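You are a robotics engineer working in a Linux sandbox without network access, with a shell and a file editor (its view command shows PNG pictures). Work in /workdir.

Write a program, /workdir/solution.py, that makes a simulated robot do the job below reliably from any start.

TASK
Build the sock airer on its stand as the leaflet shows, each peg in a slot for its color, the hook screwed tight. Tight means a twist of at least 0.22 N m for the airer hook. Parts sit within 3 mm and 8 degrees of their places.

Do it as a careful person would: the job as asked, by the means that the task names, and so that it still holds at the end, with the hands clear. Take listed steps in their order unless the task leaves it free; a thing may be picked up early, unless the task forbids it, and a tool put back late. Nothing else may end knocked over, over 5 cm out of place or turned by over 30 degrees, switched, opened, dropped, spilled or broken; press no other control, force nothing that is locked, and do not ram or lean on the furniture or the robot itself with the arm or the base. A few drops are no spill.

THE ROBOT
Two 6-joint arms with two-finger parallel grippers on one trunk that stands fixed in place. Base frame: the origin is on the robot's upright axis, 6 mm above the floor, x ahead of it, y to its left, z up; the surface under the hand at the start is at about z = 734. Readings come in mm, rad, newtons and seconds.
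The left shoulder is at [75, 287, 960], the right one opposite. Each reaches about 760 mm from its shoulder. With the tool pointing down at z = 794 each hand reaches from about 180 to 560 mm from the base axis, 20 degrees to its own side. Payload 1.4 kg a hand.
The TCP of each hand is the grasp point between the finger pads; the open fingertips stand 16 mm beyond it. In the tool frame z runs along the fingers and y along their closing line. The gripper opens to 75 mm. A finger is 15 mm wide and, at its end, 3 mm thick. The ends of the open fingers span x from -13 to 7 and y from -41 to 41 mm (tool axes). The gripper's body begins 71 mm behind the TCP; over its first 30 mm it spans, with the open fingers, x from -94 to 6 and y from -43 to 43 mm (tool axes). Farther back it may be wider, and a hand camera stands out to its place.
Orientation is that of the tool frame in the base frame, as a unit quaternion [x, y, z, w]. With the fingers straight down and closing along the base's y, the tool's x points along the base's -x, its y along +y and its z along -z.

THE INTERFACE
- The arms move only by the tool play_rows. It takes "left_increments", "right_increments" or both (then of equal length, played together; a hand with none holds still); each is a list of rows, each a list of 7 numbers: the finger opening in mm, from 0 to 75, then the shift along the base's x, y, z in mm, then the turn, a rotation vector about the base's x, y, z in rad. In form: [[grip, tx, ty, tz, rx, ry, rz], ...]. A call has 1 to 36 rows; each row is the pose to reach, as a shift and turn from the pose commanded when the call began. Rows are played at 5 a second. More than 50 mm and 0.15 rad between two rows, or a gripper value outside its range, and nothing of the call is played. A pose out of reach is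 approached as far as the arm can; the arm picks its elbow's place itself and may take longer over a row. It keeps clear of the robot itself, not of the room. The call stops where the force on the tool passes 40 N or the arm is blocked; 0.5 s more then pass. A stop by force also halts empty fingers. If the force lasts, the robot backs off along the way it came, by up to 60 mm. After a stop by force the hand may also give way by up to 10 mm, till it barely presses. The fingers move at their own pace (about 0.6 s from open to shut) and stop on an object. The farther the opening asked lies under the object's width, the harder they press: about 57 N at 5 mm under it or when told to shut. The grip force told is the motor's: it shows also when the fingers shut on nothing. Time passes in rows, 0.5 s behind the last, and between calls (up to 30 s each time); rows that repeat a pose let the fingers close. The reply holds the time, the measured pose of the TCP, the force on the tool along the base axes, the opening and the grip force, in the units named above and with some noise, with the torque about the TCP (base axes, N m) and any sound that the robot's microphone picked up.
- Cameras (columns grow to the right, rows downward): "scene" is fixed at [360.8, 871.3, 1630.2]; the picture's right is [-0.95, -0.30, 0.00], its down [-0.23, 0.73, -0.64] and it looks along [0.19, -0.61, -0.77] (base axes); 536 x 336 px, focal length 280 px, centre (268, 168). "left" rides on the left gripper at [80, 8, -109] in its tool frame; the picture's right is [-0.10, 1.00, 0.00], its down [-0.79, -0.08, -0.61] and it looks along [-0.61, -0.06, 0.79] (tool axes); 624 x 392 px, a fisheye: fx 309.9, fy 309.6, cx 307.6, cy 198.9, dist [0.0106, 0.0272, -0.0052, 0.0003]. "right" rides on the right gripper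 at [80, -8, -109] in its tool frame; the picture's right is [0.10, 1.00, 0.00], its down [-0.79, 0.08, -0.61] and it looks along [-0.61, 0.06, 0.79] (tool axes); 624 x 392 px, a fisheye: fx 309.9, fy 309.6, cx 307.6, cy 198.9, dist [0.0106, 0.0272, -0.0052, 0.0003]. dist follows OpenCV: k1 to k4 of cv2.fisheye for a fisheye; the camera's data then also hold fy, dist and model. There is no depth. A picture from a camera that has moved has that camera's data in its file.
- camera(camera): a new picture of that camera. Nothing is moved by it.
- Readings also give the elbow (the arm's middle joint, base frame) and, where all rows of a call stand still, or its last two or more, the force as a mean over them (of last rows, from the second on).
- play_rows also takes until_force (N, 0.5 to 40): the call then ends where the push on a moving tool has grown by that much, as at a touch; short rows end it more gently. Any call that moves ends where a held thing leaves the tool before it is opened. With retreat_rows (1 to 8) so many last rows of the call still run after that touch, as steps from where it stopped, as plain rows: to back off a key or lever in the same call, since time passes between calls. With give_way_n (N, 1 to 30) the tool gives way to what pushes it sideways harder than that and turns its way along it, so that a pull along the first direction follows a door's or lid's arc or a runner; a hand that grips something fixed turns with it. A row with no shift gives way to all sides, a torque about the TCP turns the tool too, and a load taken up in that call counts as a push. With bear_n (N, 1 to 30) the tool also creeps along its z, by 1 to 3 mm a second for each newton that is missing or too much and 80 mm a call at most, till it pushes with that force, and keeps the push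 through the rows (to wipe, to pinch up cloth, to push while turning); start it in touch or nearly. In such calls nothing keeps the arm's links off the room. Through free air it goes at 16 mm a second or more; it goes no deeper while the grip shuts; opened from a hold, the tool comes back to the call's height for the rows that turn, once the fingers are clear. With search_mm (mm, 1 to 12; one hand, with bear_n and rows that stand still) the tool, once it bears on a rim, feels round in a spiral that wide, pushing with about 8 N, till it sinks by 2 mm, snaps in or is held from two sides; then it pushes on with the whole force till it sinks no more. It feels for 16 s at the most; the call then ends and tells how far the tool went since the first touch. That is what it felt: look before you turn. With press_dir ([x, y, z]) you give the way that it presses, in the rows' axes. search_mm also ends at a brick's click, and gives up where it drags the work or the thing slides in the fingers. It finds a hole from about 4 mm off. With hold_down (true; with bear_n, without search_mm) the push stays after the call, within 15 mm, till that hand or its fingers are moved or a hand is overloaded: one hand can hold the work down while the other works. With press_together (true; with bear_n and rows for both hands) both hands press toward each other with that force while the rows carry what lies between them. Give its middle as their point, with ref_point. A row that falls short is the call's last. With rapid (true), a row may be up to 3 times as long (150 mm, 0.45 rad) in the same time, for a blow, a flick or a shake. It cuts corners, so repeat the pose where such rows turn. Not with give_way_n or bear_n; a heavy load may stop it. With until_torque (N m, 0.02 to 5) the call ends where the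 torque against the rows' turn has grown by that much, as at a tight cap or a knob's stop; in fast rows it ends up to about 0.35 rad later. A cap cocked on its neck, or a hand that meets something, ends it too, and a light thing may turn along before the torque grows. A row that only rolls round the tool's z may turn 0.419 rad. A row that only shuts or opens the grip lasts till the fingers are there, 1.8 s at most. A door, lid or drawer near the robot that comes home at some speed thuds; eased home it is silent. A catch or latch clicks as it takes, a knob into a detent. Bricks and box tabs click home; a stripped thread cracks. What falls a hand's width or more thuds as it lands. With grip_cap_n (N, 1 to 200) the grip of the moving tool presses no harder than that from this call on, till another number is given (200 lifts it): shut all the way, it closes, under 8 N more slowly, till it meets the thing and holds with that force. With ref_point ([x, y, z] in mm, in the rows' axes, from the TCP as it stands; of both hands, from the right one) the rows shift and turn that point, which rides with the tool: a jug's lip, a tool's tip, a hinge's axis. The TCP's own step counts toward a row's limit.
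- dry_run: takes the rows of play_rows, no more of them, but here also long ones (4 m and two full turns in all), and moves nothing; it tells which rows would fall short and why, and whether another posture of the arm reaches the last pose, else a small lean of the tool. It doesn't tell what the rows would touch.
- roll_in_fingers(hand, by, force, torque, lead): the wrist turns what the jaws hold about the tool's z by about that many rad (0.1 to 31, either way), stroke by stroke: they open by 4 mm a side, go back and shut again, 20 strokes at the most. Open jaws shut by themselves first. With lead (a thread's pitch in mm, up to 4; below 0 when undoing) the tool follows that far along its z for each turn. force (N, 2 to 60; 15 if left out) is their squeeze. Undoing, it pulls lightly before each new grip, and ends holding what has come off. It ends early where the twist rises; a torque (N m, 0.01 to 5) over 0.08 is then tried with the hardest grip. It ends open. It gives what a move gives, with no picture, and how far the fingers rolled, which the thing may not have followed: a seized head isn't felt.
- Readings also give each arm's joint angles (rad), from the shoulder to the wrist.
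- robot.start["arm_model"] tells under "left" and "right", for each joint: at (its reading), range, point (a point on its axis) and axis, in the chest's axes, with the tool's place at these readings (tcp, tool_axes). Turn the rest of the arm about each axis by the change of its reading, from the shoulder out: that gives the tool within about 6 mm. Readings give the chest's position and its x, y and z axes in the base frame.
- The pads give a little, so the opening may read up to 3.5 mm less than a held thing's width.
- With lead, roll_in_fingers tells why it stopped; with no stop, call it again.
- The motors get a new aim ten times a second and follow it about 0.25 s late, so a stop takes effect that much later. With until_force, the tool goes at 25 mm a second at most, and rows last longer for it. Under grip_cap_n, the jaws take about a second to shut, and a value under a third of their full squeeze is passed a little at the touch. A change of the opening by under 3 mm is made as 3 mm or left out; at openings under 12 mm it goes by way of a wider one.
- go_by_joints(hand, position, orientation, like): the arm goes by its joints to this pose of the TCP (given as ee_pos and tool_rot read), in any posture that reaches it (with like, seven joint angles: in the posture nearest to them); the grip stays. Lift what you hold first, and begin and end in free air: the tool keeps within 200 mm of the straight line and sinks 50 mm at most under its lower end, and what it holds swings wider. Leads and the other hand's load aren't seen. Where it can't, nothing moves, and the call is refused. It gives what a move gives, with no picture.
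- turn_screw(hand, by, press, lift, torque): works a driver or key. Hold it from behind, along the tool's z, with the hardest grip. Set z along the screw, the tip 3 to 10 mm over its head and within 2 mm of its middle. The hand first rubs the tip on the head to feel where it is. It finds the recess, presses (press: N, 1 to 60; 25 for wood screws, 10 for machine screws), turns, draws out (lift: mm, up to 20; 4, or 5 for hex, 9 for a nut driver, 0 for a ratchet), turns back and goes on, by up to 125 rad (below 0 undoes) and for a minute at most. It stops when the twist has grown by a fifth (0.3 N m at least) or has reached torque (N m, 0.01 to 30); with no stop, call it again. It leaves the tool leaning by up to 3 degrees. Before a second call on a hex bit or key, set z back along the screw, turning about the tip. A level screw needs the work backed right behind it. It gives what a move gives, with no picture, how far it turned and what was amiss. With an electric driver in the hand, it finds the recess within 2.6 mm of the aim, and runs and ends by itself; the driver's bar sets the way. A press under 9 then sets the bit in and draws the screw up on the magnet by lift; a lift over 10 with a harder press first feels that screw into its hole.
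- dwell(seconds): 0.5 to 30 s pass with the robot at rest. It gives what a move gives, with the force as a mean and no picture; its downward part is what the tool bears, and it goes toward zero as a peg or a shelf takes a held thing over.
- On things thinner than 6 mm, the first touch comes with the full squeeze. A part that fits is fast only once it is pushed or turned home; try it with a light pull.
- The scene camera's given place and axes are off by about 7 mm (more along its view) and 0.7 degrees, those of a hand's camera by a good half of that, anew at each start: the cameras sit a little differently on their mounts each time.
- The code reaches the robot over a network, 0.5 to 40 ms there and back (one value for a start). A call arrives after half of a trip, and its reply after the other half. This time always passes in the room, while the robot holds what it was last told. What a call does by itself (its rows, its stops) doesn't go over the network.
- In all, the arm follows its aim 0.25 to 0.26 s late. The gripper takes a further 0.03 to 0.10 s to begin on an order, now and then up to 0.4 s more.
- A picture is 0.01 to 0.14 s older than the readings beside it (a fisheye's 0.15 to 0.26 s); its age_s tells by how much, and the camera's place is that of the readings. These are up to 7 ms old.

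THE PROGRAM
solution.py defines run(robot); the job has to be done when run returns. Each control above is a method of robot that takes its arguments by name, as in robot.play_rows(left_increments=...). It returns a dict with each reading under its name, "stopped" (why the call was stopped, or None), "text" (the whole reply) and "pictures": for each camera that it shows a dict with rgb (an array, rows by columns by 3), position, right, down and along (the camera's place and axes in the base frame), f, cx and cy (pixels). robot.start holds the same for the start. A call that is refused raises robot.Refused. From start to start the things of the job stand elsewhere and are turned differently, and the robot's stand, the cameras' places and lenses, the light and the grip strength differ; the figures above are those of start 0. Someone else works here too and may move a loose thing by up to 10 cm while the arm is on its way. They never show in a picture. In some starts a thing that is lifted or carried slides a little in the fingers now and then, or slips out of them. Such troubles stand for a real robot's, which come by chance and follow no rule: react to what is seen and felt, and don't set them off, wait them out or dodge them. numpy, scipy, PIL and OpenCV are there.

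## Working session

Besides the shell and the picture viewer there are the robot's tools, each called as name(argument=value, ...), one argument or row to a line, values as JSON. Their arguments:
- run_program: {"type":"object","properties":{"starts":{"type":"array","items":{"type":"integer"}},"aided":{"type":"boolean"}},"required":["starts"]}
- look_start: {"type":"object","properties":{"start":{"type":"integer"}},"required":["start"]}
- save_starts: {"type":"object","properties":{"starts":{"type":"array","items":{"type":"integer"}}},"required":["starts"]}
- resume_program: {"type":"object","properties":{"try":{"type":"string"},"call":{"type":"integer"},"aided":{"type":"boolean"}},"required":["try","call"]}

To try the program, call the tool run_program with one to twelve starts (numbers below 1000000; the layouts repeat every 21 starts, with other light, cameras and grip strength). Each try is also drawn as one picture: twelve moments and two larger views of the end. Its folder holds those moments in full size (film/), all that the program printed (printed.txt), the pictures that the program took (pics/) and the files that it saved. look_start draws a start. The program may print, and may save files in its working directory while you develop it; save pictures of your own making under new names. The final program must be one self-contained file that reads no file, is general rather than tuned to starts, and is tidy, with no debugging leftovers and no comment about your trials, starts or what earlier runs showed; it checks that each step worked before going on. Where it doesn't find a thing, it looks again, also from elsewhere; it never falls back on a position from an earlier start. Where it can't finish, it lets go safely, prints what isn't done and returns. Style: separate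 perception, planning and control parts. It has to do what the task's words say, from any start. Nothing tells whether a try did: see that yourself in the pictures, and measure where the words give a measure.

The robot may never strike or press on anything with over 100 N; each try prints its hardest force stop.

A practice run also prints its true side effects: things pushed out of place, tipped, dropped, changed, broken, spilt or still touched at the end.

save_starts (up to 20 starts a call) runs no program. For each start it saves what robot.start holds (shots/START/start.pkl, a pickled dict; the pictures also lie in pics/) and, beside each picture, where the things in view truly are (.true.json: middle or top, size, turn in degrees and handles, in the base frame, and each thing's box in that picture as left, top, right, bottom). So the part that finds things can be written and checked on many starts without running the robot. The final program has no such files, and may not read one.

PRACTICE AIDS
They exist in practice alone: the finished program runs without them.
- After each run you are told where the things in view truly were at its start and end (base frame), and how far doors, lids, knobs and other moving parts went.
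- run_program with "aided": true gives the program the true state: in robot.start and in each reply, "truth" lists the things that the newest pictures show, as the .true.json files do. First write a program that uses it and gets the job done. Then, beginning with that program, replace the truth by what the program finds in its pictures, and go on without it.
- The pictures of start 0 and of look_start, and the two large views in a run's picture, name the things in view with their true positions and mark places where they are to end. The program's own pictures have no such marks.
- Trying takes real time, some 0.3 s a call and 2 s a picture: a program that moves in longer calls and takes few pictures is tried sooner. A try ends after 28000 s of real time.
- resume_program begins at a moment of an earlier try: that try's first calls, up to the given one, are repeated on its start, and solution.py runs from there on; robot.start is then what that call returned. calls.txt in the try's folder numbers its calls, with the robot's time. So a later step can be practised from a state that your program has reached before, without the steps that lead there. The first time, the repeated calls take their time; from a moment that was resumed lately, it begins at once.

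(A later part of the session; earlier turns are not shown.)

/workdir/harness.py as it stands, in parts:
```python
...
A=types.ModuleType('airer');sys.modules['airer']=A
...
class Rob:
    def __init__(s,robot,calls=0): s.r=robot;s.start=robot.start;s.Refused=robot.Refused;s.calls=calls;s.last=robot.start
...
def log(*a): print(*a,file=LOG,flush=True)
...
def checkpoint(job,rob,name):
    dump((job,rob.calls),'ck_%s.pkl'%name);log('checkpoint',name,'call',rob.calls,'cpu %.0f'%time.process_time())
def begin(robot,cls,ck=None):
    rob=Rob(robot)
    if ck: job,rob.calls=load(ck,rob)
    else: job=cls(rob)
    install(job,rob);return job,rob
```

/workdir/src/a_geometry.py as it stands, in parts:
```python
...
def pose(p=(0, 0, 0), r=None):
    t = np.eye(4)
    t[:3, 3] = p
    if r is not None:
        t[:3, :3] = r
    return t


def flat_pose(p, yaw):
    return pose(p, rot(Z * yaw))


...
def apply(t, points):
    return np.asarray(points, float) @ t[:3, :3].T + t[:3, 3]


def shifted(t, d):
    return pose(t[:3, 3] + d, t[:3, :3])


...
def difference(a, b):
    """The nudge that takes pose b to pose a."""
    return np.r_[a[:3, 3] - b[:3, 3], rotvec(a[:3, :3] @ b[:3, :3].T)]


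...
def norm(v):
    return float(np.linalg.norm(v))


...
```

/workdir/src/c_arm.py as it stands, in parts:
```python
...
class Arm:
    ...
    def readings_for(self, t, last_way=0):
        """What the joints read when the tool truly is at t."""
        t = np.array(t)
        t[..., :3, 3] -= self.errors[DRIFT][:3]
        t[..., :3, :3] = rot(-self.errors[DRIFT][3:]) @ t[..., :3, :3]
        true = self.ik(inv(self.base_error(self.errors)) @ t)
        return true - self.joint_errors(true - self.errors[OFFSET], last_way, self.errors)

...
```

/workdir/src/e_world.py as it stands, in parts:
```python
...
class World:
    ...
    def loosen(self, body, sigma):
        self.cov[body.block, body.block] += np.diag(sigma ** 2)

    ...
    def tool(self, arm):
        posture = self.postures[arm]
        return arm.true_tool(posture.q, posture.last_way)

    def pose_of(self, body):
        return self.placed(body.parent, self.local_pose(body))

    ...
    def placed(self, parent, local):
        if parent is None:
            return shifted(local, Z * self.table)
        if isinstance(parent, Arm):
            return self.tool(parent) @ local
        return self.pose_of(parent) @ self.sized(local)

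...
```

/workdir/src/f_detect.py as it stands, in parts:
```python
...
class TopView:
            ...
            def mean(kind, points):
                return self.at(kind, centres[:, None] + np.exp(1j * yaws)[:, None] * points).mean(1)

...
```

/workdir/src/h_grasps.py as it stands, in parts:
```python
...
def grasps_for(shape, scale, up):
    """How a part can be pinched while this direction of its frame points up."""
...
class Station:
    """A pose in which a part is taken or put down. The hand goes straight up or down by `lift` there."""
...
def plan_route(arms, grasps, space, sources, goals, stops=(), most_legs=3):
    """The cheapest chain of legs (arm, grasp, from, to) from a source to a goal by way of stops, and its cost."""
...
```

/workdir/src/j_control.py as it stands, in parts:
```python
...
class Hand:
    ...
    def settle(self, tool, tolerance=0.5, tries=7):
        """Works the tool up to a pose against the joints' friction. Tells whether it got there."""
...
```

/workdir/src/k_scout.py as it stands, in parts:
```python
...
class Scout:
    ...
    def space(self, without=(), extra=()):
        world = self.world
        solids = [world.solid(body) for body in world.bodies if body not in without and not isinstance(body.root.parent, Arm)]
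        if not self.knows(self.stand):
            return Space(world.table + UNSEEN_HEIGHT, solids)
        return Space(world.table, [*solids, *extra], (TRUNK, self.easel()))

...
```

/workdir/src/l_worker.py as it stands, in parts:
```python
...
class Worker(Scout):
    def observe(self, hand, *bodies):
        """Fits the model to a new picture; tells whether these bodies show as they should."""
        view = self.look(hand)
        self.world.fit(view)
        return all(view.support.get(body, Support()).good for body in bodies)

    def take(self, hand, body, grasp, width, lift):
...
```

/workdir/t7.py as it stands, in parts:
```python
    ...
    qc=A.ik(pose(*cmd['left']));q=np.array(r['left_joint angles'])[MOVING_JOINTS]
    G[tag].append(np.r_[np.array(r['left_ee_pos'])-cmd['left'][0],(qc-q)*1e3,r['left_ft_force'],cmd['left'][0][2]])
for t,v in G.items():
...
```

```bash
cd /workdir && cat src/k_scout.py harness.py dbg.py dev.py ns.py solution.py mont.py
```

```text
# =============================================================================
# The scout: moves the cameras about and keeps the model of the world up to date.
# =============================================================================

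TABLE_GUESS = 734.0
UNSEEN_HEIGHT = 115.0
WORK_RADIUS = 800.0
ON_TABLE = sigmas(4, 4, 0.15, 0.2, 0.05, 1.5)
ROLLED_ABOUT = sigmas(2, 2, 2, 3, 5, 8)
IN_SLOT = sigmas(0.6, 0.6, 0.15, 0.8, 0.8, 1.5)
INNER_VIEWS = {'left': (-45, -15, 15, 45, 75, 105), 'right': (35, 5, -25, -55)}
OUTER_VIEWS = {'left': (90, 65, 40, 15, -10, -35), 'right': (25, 0, -25, -50)}


class Scout:
    def __init__(self, robot):
        self.world = world = World(robot.start, TABLE_GUESS)
        self.hands = {world.arms[side]: Hand(robot, world, side) for side in HANDS}
        self.rack, self.stand = world.declare('rack', RACK), world.declare('stand', STAND)
        self.spine, self.cover, self.hook = (world.declare(*what) for what in (('spine', SPINE), ('cover strip', COVER), ('hook', HOOK)))
        self.bars = [world.declare('cross bar', BAR) for _ in range(3)]
        self.pegs = [world.declare('peg', PEGS[colour]) for _, colour in RACK_SLOTS]
        self.parked = set()
        self.bare_table = None

    # ----- getting about

    def knows(self, body):
        return body in self.world.bodies

    def bench(self):
        """The stand's pose, turned so that its y points away from the robot."""
        t = self.world.pose_of(self.stand)
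        return t if t[:2, 1] @ t[:2, 3] > 0 else t @ flat_pose((0, 0, 0), math.pi)

    def easel(self):
        """A box for the leaflet, which leans back behind the stand and behind whatever lies there."""
        bench, foot = self.bench(), 175.0
        for shape, t, scale in (self.world.solid(body) for body in self.world.bodies if body.parent is None):
            points = apply(inv(bench) @ t, shape_balls(shape, scale)[:, :3])
            foot = max(foot, points[np.abs(points[:, 0]) < 330, 1].max(initial=0) + 25)
        return bench @ pose((0, foot, 0), rot(-X * 25 * DEG)) @ pose((0, 100, 200)), np.array([300.0, 100.0, 200.0])

    def space(self, without=(), extra=()):
        world = self.world
        solids = [world.solid(body) for body in world.bodies if body not in without and not isinstance(body.root.parent, Arm)]
        if not self.knows(self.stand):
            return Space(world.table + UNSEEN_HEIGHT, solids)
        return Space(world.table, [*solids, *extra], (TRUNK, self.easel()))

    def balls(self, hand):
        balls = gripper_balls(max(hand.gap, hand.grip))
        if hand.held:
            balls = np.r_[balls, carried(shape_balls(hand.held.shape, self.world.scale), hand.held.local)]
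        return balls

    def go(self, hand, q):
        self.make_room_for(hand)
        self.travel(hand, q)

    def travel(self, hand, q):
        way = find_way(hand.arm, hand.q, q, self.space(), self.balls(hand))
        trouble = hand.travel(way) if way else 'no free way'
        if trouble:
            raise Trouble(trouble)

    def park(self, hand):
        if hand not in self.parked:
            self.travel(hand, posture_at(hand.arm, 65 * DEG, 270, 1030, 8 * DEG))
            self.parked.add(hand)

    def make_room_for(self, hand):
        for other in self.hands.values():
            if other is not hand:
                self.park(other)
        self.parked.discard(hand)

    def look(self, hand):
        view = hand.look()
        self.world.arrive(view)
        return view

    def look_from(self, hand, q):
        self.go(hand, q)
        return self.look(hand)

    def look_at(self, hand, point, distance, roll=None):
        space, balls = self.space(), self.balls(hand)
        for q in viewpoints(hand.arm, hand.lens, point, distance, roll):
            if space.clearance(hand.arm.true_tool(q), balls) > 30:
                return self.look_from(hand, q)
        return None

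    # ----- the first look round

    def sight_rack(self, view):
        world = self.world
        found = find_rack(view.picture, world.camera(view), world.table)
        if found:
            place, caps, pixels = found
            if not self.knows(self.rack):
                world.attach(self.rack, None, place, sigmas(40, 40, 0.15, 0.05, 0.05, 10))
                for peg, (slot, _) in zip(self.pegs, RACK_SLOTS):
                    world.attach(peg, self.rack, pose(slot), IN_SLOT)
            world.fit_points(view, self.rack, caps, pixels, 2.0)
            world.fit(view)

    def calibrate(self):
        """Learns each arm's errors from its own fingers and from the rack, seen in several postures."""
        world, hands = self.world, list(self.hands.values())[::-1]
        views = [self.look(hand) for hand in hands]
        for view in views:
            world.fit_fingers(view)
        for view in views:
            if not self.knows(self.rack):
                self.sight_rack(view)
        for azimuth, hand in itertools.product((-15, -45, 15, 45), hands):
            if not self.knows(self.rack):
                self.sight_rack(self.look_from(hand, posture_at(hand.arm, azimuth * DEG, 320, 1030, 15 * DEG)))
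        if not self.knows(self.rack):
            raise Trouble('the peg rack is not in sight')
        for hand in hands:
            for roll, distance in ((0, 330), (-80, 250), (-35, 360), (35, 240), (80, 310)):
                view = self.look_at(hand, apply(world.pose_of(self.rack), Z * RACK_SIZE[2]), distance, roll * DEG)
                if view:
                    self.sight_rack(view)
                    views.append(view)
        return views

    def sweep(self, azimuths, radius, height, pitch):
        views = []
        for hand in self.hands.values():
            for azimuth in azimuths[hand.side]:
                views.append(self.look_from(hand, posture_at(hand.arm, azimuth * DEG, radius, height, pitch * DEG)))
                self.world.fit(views[-1])
        return views

    def survey(self):
        world, loose = self.world, [self.cover, self.spine, *self.bars, self.hook]
        views = self.calibrate()
        for ring_of_views in ((INNER_VIEWS, 330, 1040, 10), (OUTER_VIEWS, 500, 1010, 28)):
            views += self.sweep(*ring_of_views)
            self.search([self.stand], views)
            if self.knows(self.stand):
                self.search(loose, views)
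                world.start_over()
                for view in views[:2]:
                    world.fit_fingers(view)
                for view in views:
                    world.arrive(view)
                    world.fit(view)
                self.search(loose, views)
                if all(map(self.knows, loose)):
                    break
        if not self.knows(self.stand):
            raise Trouble('the stand is not in sight')
        world.anchor(self.stand)
        self.bare_table = TopView([Sight.of(world, view, loose) for view in views], world.table + 5)
        for body in filter(self.knows, loose):
            self.bare_table.cover_up(*world.solid(body))

    # ----- finding what has no place

    def best_views(self, body, views, count=3):
        world = self.world
        solid, solids = world.solid(body), [world.solid(other) for other in world.bodies]

        def worth(view):
            camera = world.camera(view)
            away = camera[:3, 3] - solid[1][:3, 3]
            return len(view.picture.predict_edges(camera, solid, solids).point) * away[2] / norm(away) ** 2

        return sorted(views, key=worth)[::-1][:count]

    def try_place(self, body, parent, local, sigma, views):
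        """Puts a body at a supposed place and tells how well the pictures bear that out."""
        world = self.world
        world.attach(body, parent, local, sigma)
        supports = []
        for view in self.best_views(body, views):
            world.arrive(view)
            world.fit(view, [body])
            supports.append(view.support.pop(body, Support()))
        return Support.pooled(supports)

    def adopt_best(self, body, candidates, views, enough=np.inf):
        """Of (score, parent, pose, sigma) candidates, keeps the best that the pictures bear out."""
        world = self.world
        before = best = world.save()
        best_score = -np.inf
        for score, *place in candidates:
            support = self.try_place(body, *place, views)
            if support.good and score + support.share > best_score:
                best_score, best = score + support.share, world.save()
            world.restore(before)
            if best_score >= enough:
                break
        world.restore(best)
        return best is not before

    def search(self, bodies, views):
        world, top = self.world, None
        bodies = [body for body in bodies if not self.knows(body)]
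        sights = [Sight.of(world, view) for view in views] if bodies else []
        for body in bodies:
            if body is self.hook:
                for spot, witnesses in spots_of(sights, world.table + 14, GREEN, (15, 40)):
                    if norm(spot - self.bench()[:3, 3]) < WORK_RADIUS and self.adopt_best(body, (
                            (score, None, place, ROLLED_ABOUT) for score, place in hook_poses(spot, witnesses, world.table, world.scale)), views):
                        break
            else:
                top = top or TopView(sights, world.table + 8)
                places = top.matches(body.shape.material[0], *(world.scale * (body.shape.high - body.shape.low)[:2]))
                if self.adopt_best(body, ((0, None, place, ON_TABLE) for place in places), views, enough=0):
                    top.cover_up(*world.solid(body))
"""development only"""
import sys,os,time,pickle,io,types,glob
os.environ['OMP_NUM_THREADS']='1';os.environ['OPENBLAS_NUM_THREADS']='1'
import numpy as np,cv2
np.set_printoptions(precision=1,suppress=True,linewidth=200)
A=types.ModuleType('airer');sys.modules['airer']=A
for f in sorted(glob.glob('/workdir/src/*.py')): exec(compile(open(f).read(),f,'exec'),A.__dict__)
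SH={'BAR':A.BAR,'SPINE':A.SPINE,'COVER':A.COVER,'STAND':A.STAND,'RACK':A.RACK,'HOOK':A.HOOK,**{'P%d'%k:v for k,v in A.PEGS.items()}}
class Rob:
    def __init__(s,robot,calls=0): s.r=robot;s.start=robot.start;s.Refused=robot.Refused;s.calls=calls;s.last=robot.start
    def __getattr__(s,n):
        def f(**k):
            s.calls+=1;r=getattr(s.r,n)(**k)
            if n!='camera': s.last=r
            if n=='camera': s.pic=r['pictures'][k['camera']]
            extra=[l for l in r['text'].split('\n') if not l.startswith(('time_s','left_','right_','chest')) and l.strip() and 'joints allow' not in l]
            if n!='camera' and (r.get('stopped') or extra): log('  call',s.calls,n,r.get('stopped'),' | '.join(extra)[:300])
            return r
        return f
LOG=open('log.txt','a') if os.getcwd()!='/workdir' else sys.stdout
def log(*a): print(*a,file=LOG,flush=True)
def dump(obj,path,light=False):
    class P(pickle.Pickler):
        def persistent_id(s,o):
            if isinstance(o,A.Shape): return [k for k,v in SH.items() if v is o][0]
            if isinstance(o,Rob): return 'robot'
            if light and isinstance(o,A.TopView): return 'none'
    P(open(path,'wb')).dump(obj)
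def load(path,robot=None):
    class U(pickle.Unpickler):
        def persistent_load(s,k): return robot if k=='robot' else SH.get(k)
    return U(open(path,'rb')).load()
def overlay(W,view,rgb,zoom=2):
    im=cv2.resize(rgb[...,::-1],None,fx=zoom,fy=zoom,interpolation=cv2.INTER_CUBIC);c=W.camera(view);sol={b:W.solid(b) for b in W.bodies}
    for b in W.bodies:
        e=view.picture.predict_edges(c,sol[b],sol.values());s=view.support.get(b)
        col=(0,0,255) if s is None or not s.good else (255,0,255) if isinstance(b.parent,A.Arm) else (0,160,0)
        for p in e.pixel: cv2.circle(im,tuple((((p+0.5)*zoom-0.5)*8).astype(int)),9,col,-1,cv2.LINE_AA,3)
    return im
def install(job,rob):
    os.makedirs('dbg',exist_ok=True);look=A.Hand.look;fit=A.World.fit;state={'view':None}
    def look2(h):
        v=look(h);state['view']=v;return v
    def fit2(W,v,*a,**k):
        new=v is state['view'] and job.bare_table is not None
        if new: state['view']=None;dump((W,v.arm,v.posture,rob.pic),'dbg/%04d.pkl'%rob.calls);before={b:A.inv(W.camera(v))@W.pose_of(b) for b in W.bodies}
        r=fit(W,v,*a,**k)
        if new:
            cv2.imwrite('dbg/%04d.jpg'%rob.calls,overlay(W,v,rob.pic['rgb']),[1,88])
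            log('  look',rob.calls,v.arm.side[0],' '.join('%s%s:%d/%.2f/%d/%.2f d%.1f'%(b.name[:5],'*' if isinstance(b.parent,A.Arm) else '',s.count,s.share,s.cross_count,s.cross_share,A.norm(A.difference(A.inv(W.camera(v))@W.pose_of(b),before[b])[:3])) for b,s in v.support.items() if b in W.bodies and (b.name!='peg' or isinstance(b.parent,A.Arm) or not s.good)))
        return r
    A.Hand.look=look2;A.World.fit=fit2
def checkpoint(job,rob,name):
    dump((job,rob.calls),'ck_%s.pkl'%name);log('checkpoint',name,'call',rob.calls,'cpu %.0f'%time.process_time())
def begin(robot,cls,ck=None):
    rob=Rob(robot)
    if ck: job,rob.calls=load(ck,rob)
    else: job=cls(rob)
    install(job,rob);return job,rob
from harness import *
globals().update({k:v for k,v in A.__dict__.items() if not k.startswith('_') and k!='run'})
from mont import mont
U=np.r_[1,1,1,DEG,DEG,DEG]
def snap(run,n):
    W,arm,post,pic=load(glob.glob(f'/workdir/runs/{run}*/dbg/{n:04d}.pkl')[0])
    return W,View(arm,post,Picture(pic,arm.mount(),post.gap)),pic['rgb']
def resid(W,v,rgb,box,zoom=4,gain=6):
    im=cv2.resize(rgb[...,::-1],None,fx=zoom,fy=zoom,interpolation=cv2.INTER_CUBIC);c=W.camera(v);sol={b:W.solid(b) for b in W.bodies}
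    for b in W.bodies:
        e=v.picture.find_edges(v.picture.predict_edges(c,sol[b],sol.values()),2.5)
        if not len(e.point): continue
        m=W.residuals(v,b,e)[0];p0=e.pixel-m[:,None]*e.normal
        for p,n,r in zip(p0,e.normal,m):
            P=lambda x:tuple((((x+0.5)*zoom-0.5)*8).astype(int))
            cv2.line(im,P(p),P(p+n*r*gain),(0,0,255),1,cv2.LINE_AA,3);cv2.circle(im,P(p),10,(255,0,0),-1,cv2.LINE_AA,3)
    return im[box[1]*zoom:box[3]*zoom,box[0]*zoom:box[2]*zoom]
import glob,pickle,time,sys
def build(parts='abcdefghijklm'):
    return '\n\n'.join(open(f).read().rstrip()+'\n' for f in sorted(glob.glob('/workdir/src/*.py')) if f.split('/')[-1][0] in parts)
import glob
def load(pat='abcdefghijklm'):
    ns={}
    src=''
    for f in sorted(glob.glob('/workdir/src/*.py')):
        if f.split('/')[-1][0] in pat: exec(compile(open(f).read(),f,'exec'),ns)
    return ns
import sys
sys.path.insert(0,'/workdir')
from harness import *
globals().update({k:v for k,v in A.__dict__.items() if not k.startswith('_') and k!='run'})
def run(robot):
    J,rob=begin(robot,Worker);W=J.world
    J.survey();checkpoint(J,rob,'survey');print([b.name for b in W.bodies if b.name!='peg'],W.scale)
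    def do(bs,parent,local,depth):
        b=bs[0];G=grasps_for(b.shape,W.scale,W.pose_of(b)[2,:3])
        goals=[Station(W.placed(parent,l),depth+14,about=l) for y in (0,math.pi) for l in [local@flat_pose((0,0,0),y)]]
        c,legs=plan_route(list(J.hands),G,J.space(bs if len(bs)==1 else ()),[Station(W.pose_of(x),30,about=x) for x in bs],goals)
        arm,g,a,e=legs[0];h=J.hands[arm];log('do',b.name,arm.side,c,g[:3,3])
        J.take(h,a.about,g,G.width,30);log('gap',h.gap,G.width,difference(a.about.local,inv(g))/np.r_[1,1,1,DEG,DEG,DEG]);J.put(h,parent,e.about,depth*W.scale,G.width);return a.about
    do([J.spine],J.stand,pose((0,0,75)),22);bars=list(J.bars)
    for x in (0,-100,100): bars.remove(do(bars,J.spine,flat_pose((x,0,14),math.pi/2),33 if x==0 else 22))
    checkpoint(J,rob,'bars')
    do([J.cover],J.spine,pose((0,0,26)),21);checkpoint(J,rob,'cover')
import sys, cv2, numpy as np
def mont(files, out, cols, scale=1.0, crop=None):
    ims=[]
    for f in files:
        im=cv2.imread(f) if isinstance(f,str) else f
        if crop: im=im[crop[1]:crop[3],crop[0]:crop[2]]
        im=cv2.resize(im,None,fx=scale,fy=scale,interpolation=cv2.INTER_CUBIC if scale>1 else cv2.INTER_AREA)
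        if isinstance(f,str): cv2.putText(im,'/'.join(f.split('/')[-3:]).replace('/pics/',' ')[:-4],(3,12),0,0.4,(0,255,255),1)
        ims.append(im)
    h=max(i.shape[0] for i in ims); w=max(i.shape[1] for i in ims)
    rows=(len(ims)+cols-1)//cols
    M=np.zeros((rows*h,cols*w,3),np.uint8)
    for k,i in enumerate(ims):
        M[k//cols*h:k//cols*h+i.shape[0],k%cols*w:k%cols*w+i.shape[1]]=i
    cv2.imwrite(out,M)
if __name__=='__main__':
    a=sys.argv
    crop=None if a[4]=='-' else [int(x) for x in a[4].split(',')]
    mont(a[5:],a[1],int(a[2]),float(a[3]),crop)
```

```bash
cd /workdir && ls runs runs/014_start1 && cat runs/014_start1/printed.txt | tail -40 && cat runs/014_start1/log.txt | tail -80 && cat runs/014_start1/calls.txt | tail -70
```

```text
runs:
002_start1
004_start0
005_start0
006_start0
007_start0
008_start1
008_start3
009_start0
009_start10
009_start2
009_start4
009_start5
009_start6
009_start7
009_start8
009_start9
010_start11
010_start12
010_start13
010_start14
010_start15
010_start16
010_start17
010_start18
010_start19
010_start20
011_start1
011_start2
012_start1
012_start4
013_start5
014_start1

runs/014_start1:
calls.txt
ck_survey.pkl
dbg
film
film.png
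log.txt
pics
printed.txt
solution.py
['rack', 'stand', 'cover strip', 'spine', 'cross bar', 'cross bar', 'cross bar', 'hook'] 0.9812152182307555
left 0.0
seat [-0.4 -0.   0.9  0.1  0.  -0. ]
left 30.7
seat [0. 0. 0. 0. 0. 0.]
Traceback (most recent call last):
  File "solution.py", line 15, in run
    for x in (0,-100,100): bars.remove(do(bars,J.spine,flat_pose((x,0,14),math.pi/2),33 if x==0 else 22))
                                       ~~^^^^^^^^^^^^^^^^^^^^^^^^^^^^^^^^^^^^^^^^^^^^^^^^^^^^^^^^^^^^^^^
  File "solution.py", line 13, in do
    J.take(h,a.about,g,G.width,30);log('gap',h.gap,G.width,difference(a.about.local,inv(g))/np.r_[1,1,1,DEG,DEG,DEG]);J.put(h,parent,e.about,depth*W.scale,G.width);return a.about
                                                                                                                      ~~~~~^^^^^^^^^^^^^^^^^^^^^^^^^^^^^^^^^^^^^^^^
  File "/workdir/src/l_worker.py", line 54, in put
    self.go(hand, hand.arm.readings_for(target(depth + 14)))
    ~~~~~~~^^^^^^^^^^^^^^^^^^^^^^^^^^^^^^^^^^^^^^^^^^^^^^^^^
  File "/workdir/src/k_scout.py", line 59, in go
    self.travel(hand, q)
    ~~~~~~~~~~~^^^^^^^^^
  File "/workdir/src/k_scout.py", line 65, in travel
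    raise Trouble(trouble)
airer.Trouble: no free way
  look 48 l stand:17/0.94/11/0.91 d0.5 cover:6/0.83/6/0.83 d0.5 spine:125/0.98/41/0.95 d0.9 cross:127/0.95/36/1.00 d0.6 cross:150/1.00/31/1.00 d1.2 cross:96/0.97/30/1.00 d1.6
  call 49 play_rows None left joints allow a turn about the tool's z of: [2.094, -2.094]
  call 50 play_rows None left joints allow a turn about the tool's z of: [2.094, -2.094]
  look 51 l stand:6/1.00/4/1.00 d0.5 spine:86/0.94/23/0.91 d1.2 cross:126/1.00/34/1.00 d0.7 cross:132/0.99/26/0.96 d1.7 cross:69/0.93/23/0.96 d2.1
  call 52 play_rows None left joints allow a turn about the tool's z of: [2.094, -2.094]
  call 53 play_rows None left joints allow a turn about the tool's z of: [2.094, -2.094]
  call 54 play_rows None left joints allow a turn about the tool's z of: [2.094, -2.094]
  call 55 play_rows None left joints allow a turn about the tool's z of: [2.094, -2.094]
  call 56 play_rows None left joints allow a turn about the tool's z of: [2.094, -2.094]
  look 57 l stand:14/0.93/9/0.89 d2.8 spine*:70/0.96/20/0.85 d2.0 cross:132/1.00/36/1.00 d3.0 cross:158/1.00/31/1.00 d3.8 cross:87/0.93/28/0.96 d3.8
gap 26.9 27.474026110461153 [-1.5  0.1 -0.9 -0.1 -0.4  0. ]
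  call 58 play_rows None left joints allow a turn about the tool's z of: [0.873, -3.316]
  look 59 l rack:10/0.90/9/1.00 d2.5 stand:39/0.59/19/0.26 d3.0 cover:156/0.81/33/0.94 d3.3 spine*:68/0.85/20/1.00 d0.3 hook:41/0.85/25/0.92 d2.6
  call 60 play_rows None left joints allow a turn about the tool's z of: [0.873, -3.316]
  call 61 play_rows None left joints allow a turn about the tool's z of: [0.873, -3.316]
  look 62 l rack:12/0.92/11/1.00 d2.1 stand:34/0.65/14/0.29 d1.5 cover:150/0.81/30/0.93 d1.8 spine*:68/0.84/20/1.00 d0.1 hook:41/0.83/25/0.88 d1.7
  call 63 play_rows None left joints allow a turn about the tool's z of: [0.873, -3.316]
  call 64 play_rows None left joints allow a turn about the tool's z of: [0.873, -3.316]
  call 65 play_rows None left joints allow a turn about the tool's z of: [0.873, -3.316]
  call 66 play_rows None left joints allow a turn about the tool's z of: [0.873, -3.316]
  call 67 play_rows None left joints allow a turn about the tool's z of: [0.873, -3.316]
  call 68 play_rows None left joints allow a turn about the tool's z of: [0.873, -3.316]
  call 69 play_rows None left joints allow a turn about the tool's z of: [0.873, -3.316]
  call 70 play_rows None left joints allow a turn about the tool's z of: [0.873, -3.316]
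  call 71 play_rows None left joints allow a turn about the tool's z of: [0.873, -3.316]
  call 72 play_rows None left joints allow a turn about the tool's z of: [0.873, -3.316]
  call 73 play_rows None left joints allow a turn about the tool's z of: [0.873, -3.316]
  call 74 play_rows None left joints allow a turn about the tool's z of: [0.873, -3.316]
  call 75 play_rows None left joints allow a turn about the tool's z of: [0.873, -3.316]
  call 76 play_rows None left joints allow a turn about the tool's z of: [0.873, -3.316]
  call 77 play_rows None left joints allow a turn about the tool's z of: [0.873, -3.316]
  call 78 play_rows None left joints allow a turn about the tool's z of: [0.873, -3.316]
  look 79 l rack:14/0.71/11/0.91 d1.3 stand:81/0.77/32/0.41 d0.9 cover:128/0.84/29/0.97 d1.1 spine:120/0.85/37/0.89 d0.3 hook:42/0.79/26/0.85 d1.0
do cross bar left 0.5899752500827904 [32.4  0.  18.6]
  call 80 play_rows None left joints allow a turn about the tool's z of: [1.571, -2.618]
  look 81 l cover:14/1.00/9/1.00 d2.0 cross:98/0.97/30/1.00 d1.2 cross:149/0.94/43/0.88 d1.9 cross:135/1.00/36/1.00 d1.9
  call 82 play_rows None left joints allow a turn about the tool's z of: [1.571, -2.618]
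  call 83 play_rows None left joints allow a turn about the tool's z of: [1.571, -2.618]
  look 84 l cross:90/0.91/28/0.93 d1.0 cross:163/0.95/48/0.90 d1.2 cross:128/0.99/36/0.97 d1.3
  call 85 play_rows None left joints allow a turn about the tool's z of: [1.571, -2.618]
  call 86 play_rows None left joints allow a turn about the tool's z of: [1.571, -2.618]
  call 87 play_rows None left joints allow a turn about the tool's z of: [1.571, -2.618]
  call 88 play_rows None left joints allow a turn about the tool's z of: [1.571, -2.618]
  call 89 play_rows None left joints allow a turn about the tool's z of: [1.571, -2.618]
  call 90 play_rows None left joints allow a turn about the tool's z of: [1.571, -2.618]
  call 91 play_rows None left joints allow a turn about the tool's z of: [1.571, -2.618]
  look 92 l cover:14/1.00/9/1.00 d1.0 cross:96/0.97/28/0.96 d0.7 cross*:147/0.88/48/0.65 d4.7 cross:135/1.00/36/1.00 d0.7
gap 26.4 27.47052568788978 [ 3.   0.   2.8 -0.2  0.6 -0. ]
  call 93 play_rows None left joints allow a turn about the tool's z of: [2.443, -1.571]
  look 94 l rack:39/1.00/25/1.00 d1.1 stand:59/0.68/47/0.60 d0.8 cover:40/1.00/13/1.00 d0.7 spine:228/0.81/84/0.93 d1.1 cross:76/0.95/16/0.88 d0.8 cross*:131/0.89/43/0.84 d1.8 cross:6/1.00/5/1.00 d0.8
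  call 95 play_rows None left joints allow a turn about the tool's z of: [2.443, -1.571]
  look 96 l rack:37/1.00/24/1.00 d0.8 stand:61/0.74/47/0.66 d1.0 cover:25/0.96/11/0.91 d1.1 spine:229/0.80/84/0.96 d0.9 cross:78/0.96/16/0.88 d1.1 cross*:138/0.93/48/0.90 d0.1
  call 97 play_rows None left joints allow a turn about the tool's z of: [2.443, -1.571]
  call 98 play_rows None left joints allow a turn about the tool's z of: [2.443, -1.571]
  call 99 play_rows None left joints allow a turn about the tool's z of: [2.443, -1.571]
  call 100 play_rows None left joints allow a turn about the tool's z of: [2.443, -1.571]
  call 101 play_rows None left joints allow a turn about the tool's z of: [2.443, -1.571]
  call 102 play_rows None left joints allow a turn about the tool's z of: [2.443, -1.571]
  call 103 play_rows None left joints allow a turn about the tool's z of: [2.443, -1.571]
  call 104 play_rows None left joints allow a turn about the tool's z of: [2.443, -1.571]
  call 105 play_rows None left joints allow a turn about the tool's z of: [2.443, -1.571]
  call 106 play_rows None left joints allow a turn about the tool's z of: [2.443, -1.571]
  call 107 play_rows None left joints allow a turn about the tool's z of: [2.443, -1.571]
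  call 108 play_rows None left joints allow a turn about the tool's z of: [2.443, -1.571]
  call 109 play_rows None left joints allow a turn about the tool's z of: [2.443, -1.571]
  call 110 play_rows None left joints allow a turn about the tool's z of: [2.443, -1.571]
  look 111 l rack:39/1.00/25/1.00 d1.3 stand:59/0.54/51/0.53 d1.3 cover:65/0.95/16/1.00 d1.6 spine:231/0.80/81/0.93 d1.2 cross:69/0.93/13/0.77 d1.2 cross:125/0.11/37/0.03 d1.2 cross:13/0.92/10/0.90 d1.2
do cross bar left 0.6347504274305811 [-34.2   0.   18.5]
  call 112 play_rows None left joints allow a turn about the tool's z of: [2.618, -1.571]
  look 113 l stand:83/0.73/51/0.57 d2.0 cover:56/0.95/22/0.95 d2.2 spine:26/0.69/4/0.00 d1.9 cross:150/0.93/43/0.81 d1.8 cross:26/0.23/2/0.00 d1.9 cross:100/0.94/13/0.54 d2.8
  call 114 play_rows None left joints allow a turn about the tool's z of: [2.618, -1.571]
  call 115 play_rows None left joints allow a turn about the tool's z of: [2.618, -1.571]
  look 116 l stand:75/0.75/46/0.59 d0.2 cover:42/1.00/14/1.00 d0.2 spine:11/0.45/0/0.00 d0.2 cross:161/0.94/48/0.81 d0.4 cross:14/0.14/0/0.00 d0.2 cross:77/0.79/15/0.60 d0.3
  call 117 play_rows None left joints allow a turn about the tool's z of: [2.618, -1.571]
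  call 118 play_rows None left joints allow a turn about the tool's z of: [2.618, -1.571]
  call 119 play_rows None left joints allow a turn about the tool's z of: [2.618, -1.571]
  call 120 play_rows None left joints allow a turn about the tool's z of: [2.618, -1.571]
  call 121 play_rows None left joints allow a turn about the tool's z of: [2.618, -1.571]
  look 122 l stand:78/0.77/46/0.61 d2.5 cover:51/0.96/20/0.95 d3.1 spine:10/0.50/0/0.00 d2.6 cross*:140/0.81/48/0.56 d3.3 cross:14/0.00/0/0.00 d2.6 cross:114/0.78/14/0.29 d2.3
gap 26.4 27.46735126147848 [ 2.5  0.3  1.6 -0.2  0.4 -0.7]
53 101.3 s play_rows
54 102.0 s play_rows
55 103.5 s play_rows
56 104.7 s play_rows
57 104.7 s camera
58 109.9 s play_rows
59 109.9 s camera
60 110.9 s play_rows
61 111.6 s play_rows
62 111.6 s camera
63 112.6 s play_rows
64 113.3 s play_rows
65 114.1 s play_rows
66 114.8 s play_rows
67 115.5 s play_rows
68 116.6 s play_rows
69 117.3 s play_rows
70 118.4 s play_rows
71 119.7 s play_rows
72 120.9 s play_rows
73 121.8 s play_rows
74 122.6 s play_rows
75 126.5 s play_rows
76 127.2 s play_rows
77 128.5 s play_rows
78 129.7 s play_rows
79 129.7 s camera
80 134.9 s play_rows
81 134.9 s camera
82 135.9 s play_rows
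83 137.0 s play_rows
84 137.1 s camera
85 138.0 s play_rows
86 138.7 s play_rows
87 139.4 s play_rows
88 140.2 s play_rows
89 140.9 s play_rows
90 142.6 s play_rows
91 143.8 s play_rows
92 143.8 s camera
93 148.6 s play_rows
94 148.6 s camera
95 149.8 s play_rows
96 149.9 s camera
97 150.9 s play_rows
98 151.6 s play_rows
99 152.3 s play_rows
100 153.1 s play_rows
101 153.8 s play_rows
102 154.5 s play_rows
103 155.2 s play_rows
104 156.4 s play_rows
105 157.1 s play_rows
106 160.8 s play_rows
107 164.6 s play_rows
108 165.3 s play_rows
109 166.6 s play_rows
110 167.8 s play_rows
111 167.8 s camera
112 171.4 s play_rows
113 171.4 s camera
114 172.6 s play_rows
115 173.7 s play_rows
116 173.7 s camera
117 174.9 s play_rows
118 175.6 s play_rows
119 176.3 s play_rows
120 177.7 s play_rows
121 178.8 s play_rows
122 178.8 s camera
```

View /workdir/runs/014_start1/dbg/0096.jpg

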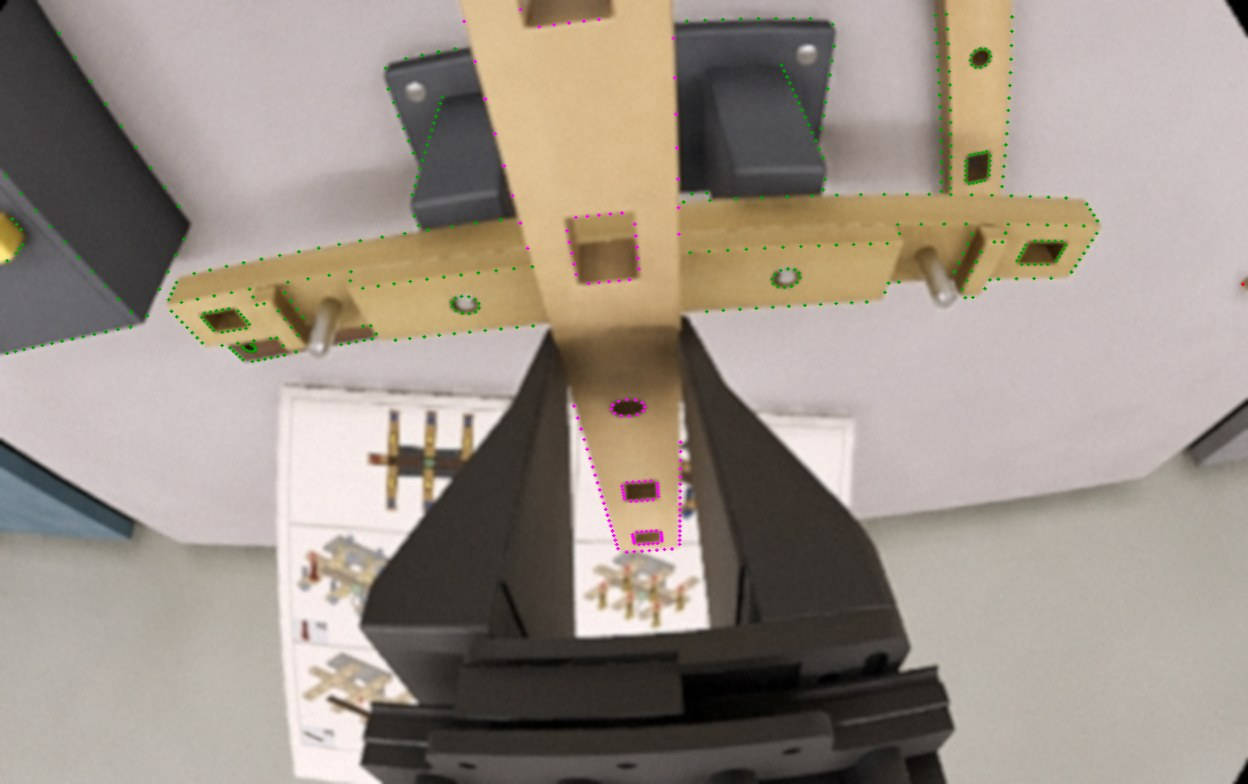

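View /workdir/start0/pics/000_scene.png

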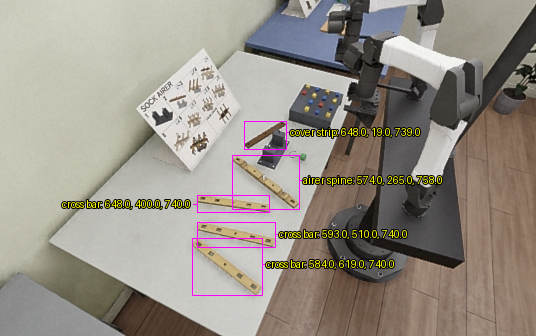

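```bash
cd /workdir && ls shots/1/ shots/1/pics && cat shots/1/pics/000_scene.true.json | head -60; ls runs/014_start1/pics | head
```

```text
shots/1/:
pics
start.pkl

shots/1/pics:
000_left.json
000_left.png
000_left.true.json
000_right.json
000_right.png
000_right.true.json
000_scene.json
000_scene.png
000_scene.true.json
{"time_s": 0.0, "things": [{"name": "airer spine", "centre": [566.0, 324.0, 755.0], "size": [331.0, 28.0, 46.0], "yaw": -1.0, "tilt": 0, "foot_top_z": [731.0, 778.0], "box": [201, 194, 288, 212]}, {"name": "cross bar", "centre": [481.0, 219.0, 737.0], "size": [266.0, 28.0, 12.0], "yaw": 11.0, "tilt": 0, "foot_top_z": [732.0, 743.0], "box": [237, 178, 303, 189]}, {"name": "cross bar", "centre": [559.0, 590.0, 737.0], "size": [266.0, 28.0, 12.0], "yaw": -30.0, "tilt": 0, "foot_top_z": [732.0, 743.0], "box": [200, 245, 268, 304]}, {"name": "cross bar", "centre": [596.0, 436.0, 737.0], "size": [266.0, 28.0, 12.0], "yaw": 168.0, "tilt": 0, "foot_top_z": [732.0, 743.0], "box": [196, 214, 267, 244]}, {"name": "cover strip", "centre": [585.0, -79.0, 736.0], "size": [225.0, 28.0, 10.0], "yaw": 89.0, "tilt": 0, "foot_top_z": [731.0, 741.0], "box": [248, 117, 262, 150]}, {"name": "red hanging peg", "centre": [451.0, -277.0, 774.0], "size": [22.0, 16.0, 73.0], "yaw": -96.0, "tilt": 0, "foot_top_z": [737.0, 810.0]}, {"name": "red hanging peg", "centre": [359.0, -213.0, 774.0], "size": [22.0, 16.0, 73.0], "yaw": -96.0, "tilt": 0, "foot_top_z": [737.0, 810.0]}, {"name": "yellow hanging peg", "centre": [316.0, -155.0, 774.0], "size": [22.0, 16.0, 73.0], "yaw": -96.0, "tilt": 0, "foot_top_z": [737.0, 810.0]}, {"name": "yellow hanging peg", "centre": [304.0, -260.0, 774.0], "size": [22.0, 16.0, 73.0], "yaw": -96.0, "tilt": 0, "foot_top_z": [737.0, 810.0]}, {"name": "yellow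 hanging peg", "centre": [347.0, -319.0, 774.0], "size": [22.0, 16.0, 73.0], "yaw": -96.0, "tilt": 0, "foot_top_z": [737.0, 810.0]}, {"name": "yellow hanging peg", "centre": [414.0, -166.0, 774.0], "size": [22.0, 16.0, 73.0], "yaw": -96.0, "tilt": 0, "foot_top_z": [737.0, 810.0]}, {"name": "yellow hanging peg", "centre": [402.0, -271.0, 774.0], "size": [22.0, 16.0, 73.0], "yaw": -96.0, "tilt": 0, "foot_top_z": [737.0, 810.0]}, {"name": "yellow hanging peg", "centre": [445.0, -330.0, 774.0], "size": [22.0, 16.0, 73.0], "yaw": -96.0, "tilt": 0, "foot_top_z": [737.0, 810.0]}, {"name": "blue hanging peg", "centre": [310.0, -207.0, 774.0], "size": [22.0, 16.0, 73.0], "yaw": -96.0, "tilt": 0, "foot_top_z": [737.0, 810.0]}, {"name": "blue hanging peg", "centre": [298.0, -313.0, 774.0], "size": [22.0, 16.0, 73.0], "yaw": -96.0, "tilt": 0, "foot_top_z": [737.0, 810.0]}, {"name": "blue hanging peg", "centre": [365.0, -160.0, 774.0], "size": [22.0, 16.0, 73.0], "yaw": -96.0, "tilt": 0, "foot_top_z": [737.0, 810.0]}]}000_left.json
000_left.png
000_right.json
000_right.png
000_scene.json
000_scene.png
001_right.json
001_right.png
002_left.json
002_left.png
```

```bash
cd /workdir && python3 - <<'E'
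import re
s=open('harness.py').read()
s=s.replace("if n=='camera': s.pic=r['pictures'][k['camera']]","if n=='camera': s.pic=r['pictures'][k['camera']];s.truth=r.get('truth')")
s=s.replace("if not l.startswith(('time_s','left_','right_','chest')) and l.strip() and 'joints allow' not in l]","if not l.startswith(('time_s','left_','right_','chest')) and l.strip() and 'joints allow' not in l]")
s=s.replace("def __init__(s,robot,calls=0): s.r=robot;","def __init__(s,robot,calls=0): s.truth=None;s.r=robot;")
s=s.replace("""        return r
    A.Hand.look""","""            if rob.truth: log('    truth',versus(W,rob.truth))
        return r
    A.Hand.look""")
s=s.replace("def install(job,rob):",'''NAMES={'spine':'airer spine','cross bar':'cross bar','cover strip':'cover strip','peg':'peg','hook':'hook','stand':'stand'}
def versus(W,truth):
    if isinstance(truth,dict): truth=truth.get('things',[])
    out=[];pegs=[]
    for b in W.bodies:
        c=A.apply(W.pose_of(b),W.scale*(b.shape.low+b.shape.high)/2)
        T=[t for t in truth if NAMES.get(b.name,'?') in t['name'] and 'centre' in t]
        if not T: continue
        t=min(T,key=lambda t:A.norm(c-t['centre']));d=c-t['centre']
        if A.norm(d)>25: continue
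        if b.name=='peg' and b.parent is not None and getattr(b.parent,'name','')=='rack': pegs.append(d);continue
        out.append('%s%s%s'%(b.name[:5],'*' if isinstance(b.parent,A.Arm) else '',d))
    return ' '.join(out)+(' rackpegs%s'%np.mean(pegs,0) if pegs else '')
def install(job,rob):''')
open('harness.py','w').write(s)
E
grep -n "joints allow" harness.py; grep -c "joints allow" runs/014_start1/log.txt
cat > solution.py <<'E'
import sys
sys.path.insert(0,'/workdir')
from harness import *
globals().update({k:v for k,v in A.__dict__.items() if not k.startswith('_') and k!='run'})
U=np.r_[1,1,1,DEG,DEG,DEG]
def run(robot):
    J,rob=begin(robot,Worker,'/workdir/runs/014_start1/ck_survey.pkl');W=J.world
    play=Hand.play
    def play2(h,aims,**k):
        r=play(h,aims,**k);log('   play',rob.calls,len(aims),'tool',h.tool[:3,3],'lead',h.lead/U,'F',np.array(h.reply[h.side+'_ft_force']),r or '');return r
    Hand.play=play2
    def pick(bs,parent,local,depth):
        b=bs[0];G=grasps_for(b.shape,W.scale,W.pose_of(b)[2,:3])
        goals=[Station(W.placed(parent,l),depth+14,about=l) for y in (0,math.pi) for l in [local@flat_pose((0,0,0),y)]]
        c,legs=plan_route(list(J.hands),G,J.space(bs if len(bs)==1 else ()),[Station(W.pose_of(x),30,about=x) for x in bs],goals)
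        arm,g,a,e=legs[0];h=J.hands[arm];log('do',b.name,arm.side,c,g[:3,3],'target',(W.pose_of(a.about)@g)[:3,3])
        J.take(h,a.about,g,G.width,30);log('gap',h.gap,G.width,difference(a.about.local,inv(g))/U);return h,e.about,G
    h,l,G=pick([J.spine],J.stand,pose((0,0,75)),22);J.put(h,J.stand,l,22*W.scale,G.width)
    h,l,G=pick(list(J.bars),J.spine,flat_pose((0,0,14),math.pi/2),33)
    body=h.held;depth=33*W.scale
    def target(height=0.0): return shifted(W.placed(J.spine,l),Z*height)@inv(body.local)
    J.go(h,h.arm.readings_for(target(depth+14)));W.loosen(body,JUST_GRIPPED);J.observe(h,body)
    h.settle(target(depth+4),1.0);J.observe(h,body);h.settle(target(depth+3));J.observe(h,body)
    log('off',difference(h.tool,target())/U);checkpoint(J,rob,'hover')
    r=h.play(np.array([h.aim]*3),bear_n=10,search_mm=5,press_dir=[0,0,-1]);log(h.reply['text'])
    J.observe(h,body);log('off',difference(h.tool,target())/U)
E
```

```text
16:            extra=[l for l in r['text'].split('\n') if not l.startswith(('time_s','left_','right_','chest')) and l.strip() and 'joints allow' not in l]
85
```

resume_program(
  try="014_start1",
  call=45,
  aided=true,
)

```text
start 1: the program ran to its end; ended at 146 s after 44 calls; force stops 0; side effects: airer bar is still touched; picture: runs/015_start1/film.png
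truly, at the start (base frame, mm): airer spine middle [566.0, 324.0, 755.0], turned -1.0 degrees; cross bar middle [481.0, 219.0, 737.0], turned 11.0 degrees; cross bar middle [559.0, 590.0, 737.0], turned -30.0 degrees; cross bar middle [596.0, 436.0, 737.0], turned 168.0 degrees; cover strip middle [585.0, -79.0, 736.0], turned 89.0 degrees; red hanging peg middle [451.0, -277.0, 774.0], turned -96.0 degrees; red hanging peg middle [359.0, -213.0, 774.0], turned -96.0 degrees; yellow hanging peg middle [316.0, -155.0, 774.0], turned -96.0 degrees; yellow hanging peg middle [304.0, -260.0, 774.0], turned -96.0 degrees; yellow hanging peg middle [347.0, -319.0, 774.0], turned -96.0 degrees; yellow hanging peg middle [414.0, -166.0, 774.0], turned -96.0 degrees; yellow hanging peg middle [402.0, -271.0, 774.0], turned -96.0 degrees; yellow hanging peg middle [445.0, -330.0, 774.0], turned -96.0 degrees; blue hanging peg middle [310.0, -207.0, 774.0], turned -96.0 degrees; blue hanging peg middle [298.0, -313.0, 774.0], turned -96.0 degrees; blue hanging peg middle [365.0, -160.0, 774.0], turned -96.0 degrees
truly, at the end (base frame, mm): airer spine middle [497.0, 71.0, 829.0], turned -96.0 degrees; cross bar middle [481.0, 219.0, 737.0], turned 11.0 degrees; cross bar middle [559.0, 590.0, 737.0], turned -30.0 degrees; cross bar middle [498.0, 71.0, 825.0], turned 173.0 degrees; cover strip middle [585.0, -79.0, 736.0], turned 89.0 degrees; red hanging peg middle [451.0, -277.0, 774.0], turned -96.0 degrees; yellow hanging peg middle [304.0, -260.0, 774.0], turned -96.0 degrees; yellow hanging peg middle [347.0, -319.0, 774.0], turned -96.0 degrees; yellow hanging peg middle [414.0, -166.0, 774.0], turned -96.0 degrees; yellow hanging peg middle [402.0, -271.0,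 774.0], turned -96.0 degrees; yellow hanging peg middle [445.0, -330.0, 774.0], turned -96.0 degrees; blue hanging peg middle [298.0, -313.0, 774.0], turned -96.0 degrees; blue hanging peg middle [365.0, -160.0, 774.0], turned -96.0 degrees; blue hanging peg middle [353.0, -266.0, 774.0], turned -96.0 degrees; blue hanging peg middle [408.0, -218.0, 774.0], turned -96.0 degrees; blue hanging peg middle [396.0, -324.0, 774.0], turned -96.0 degrees
left 0.6
seat [-0.4 -0.2  1.   0.3  0.  -0.1]
```

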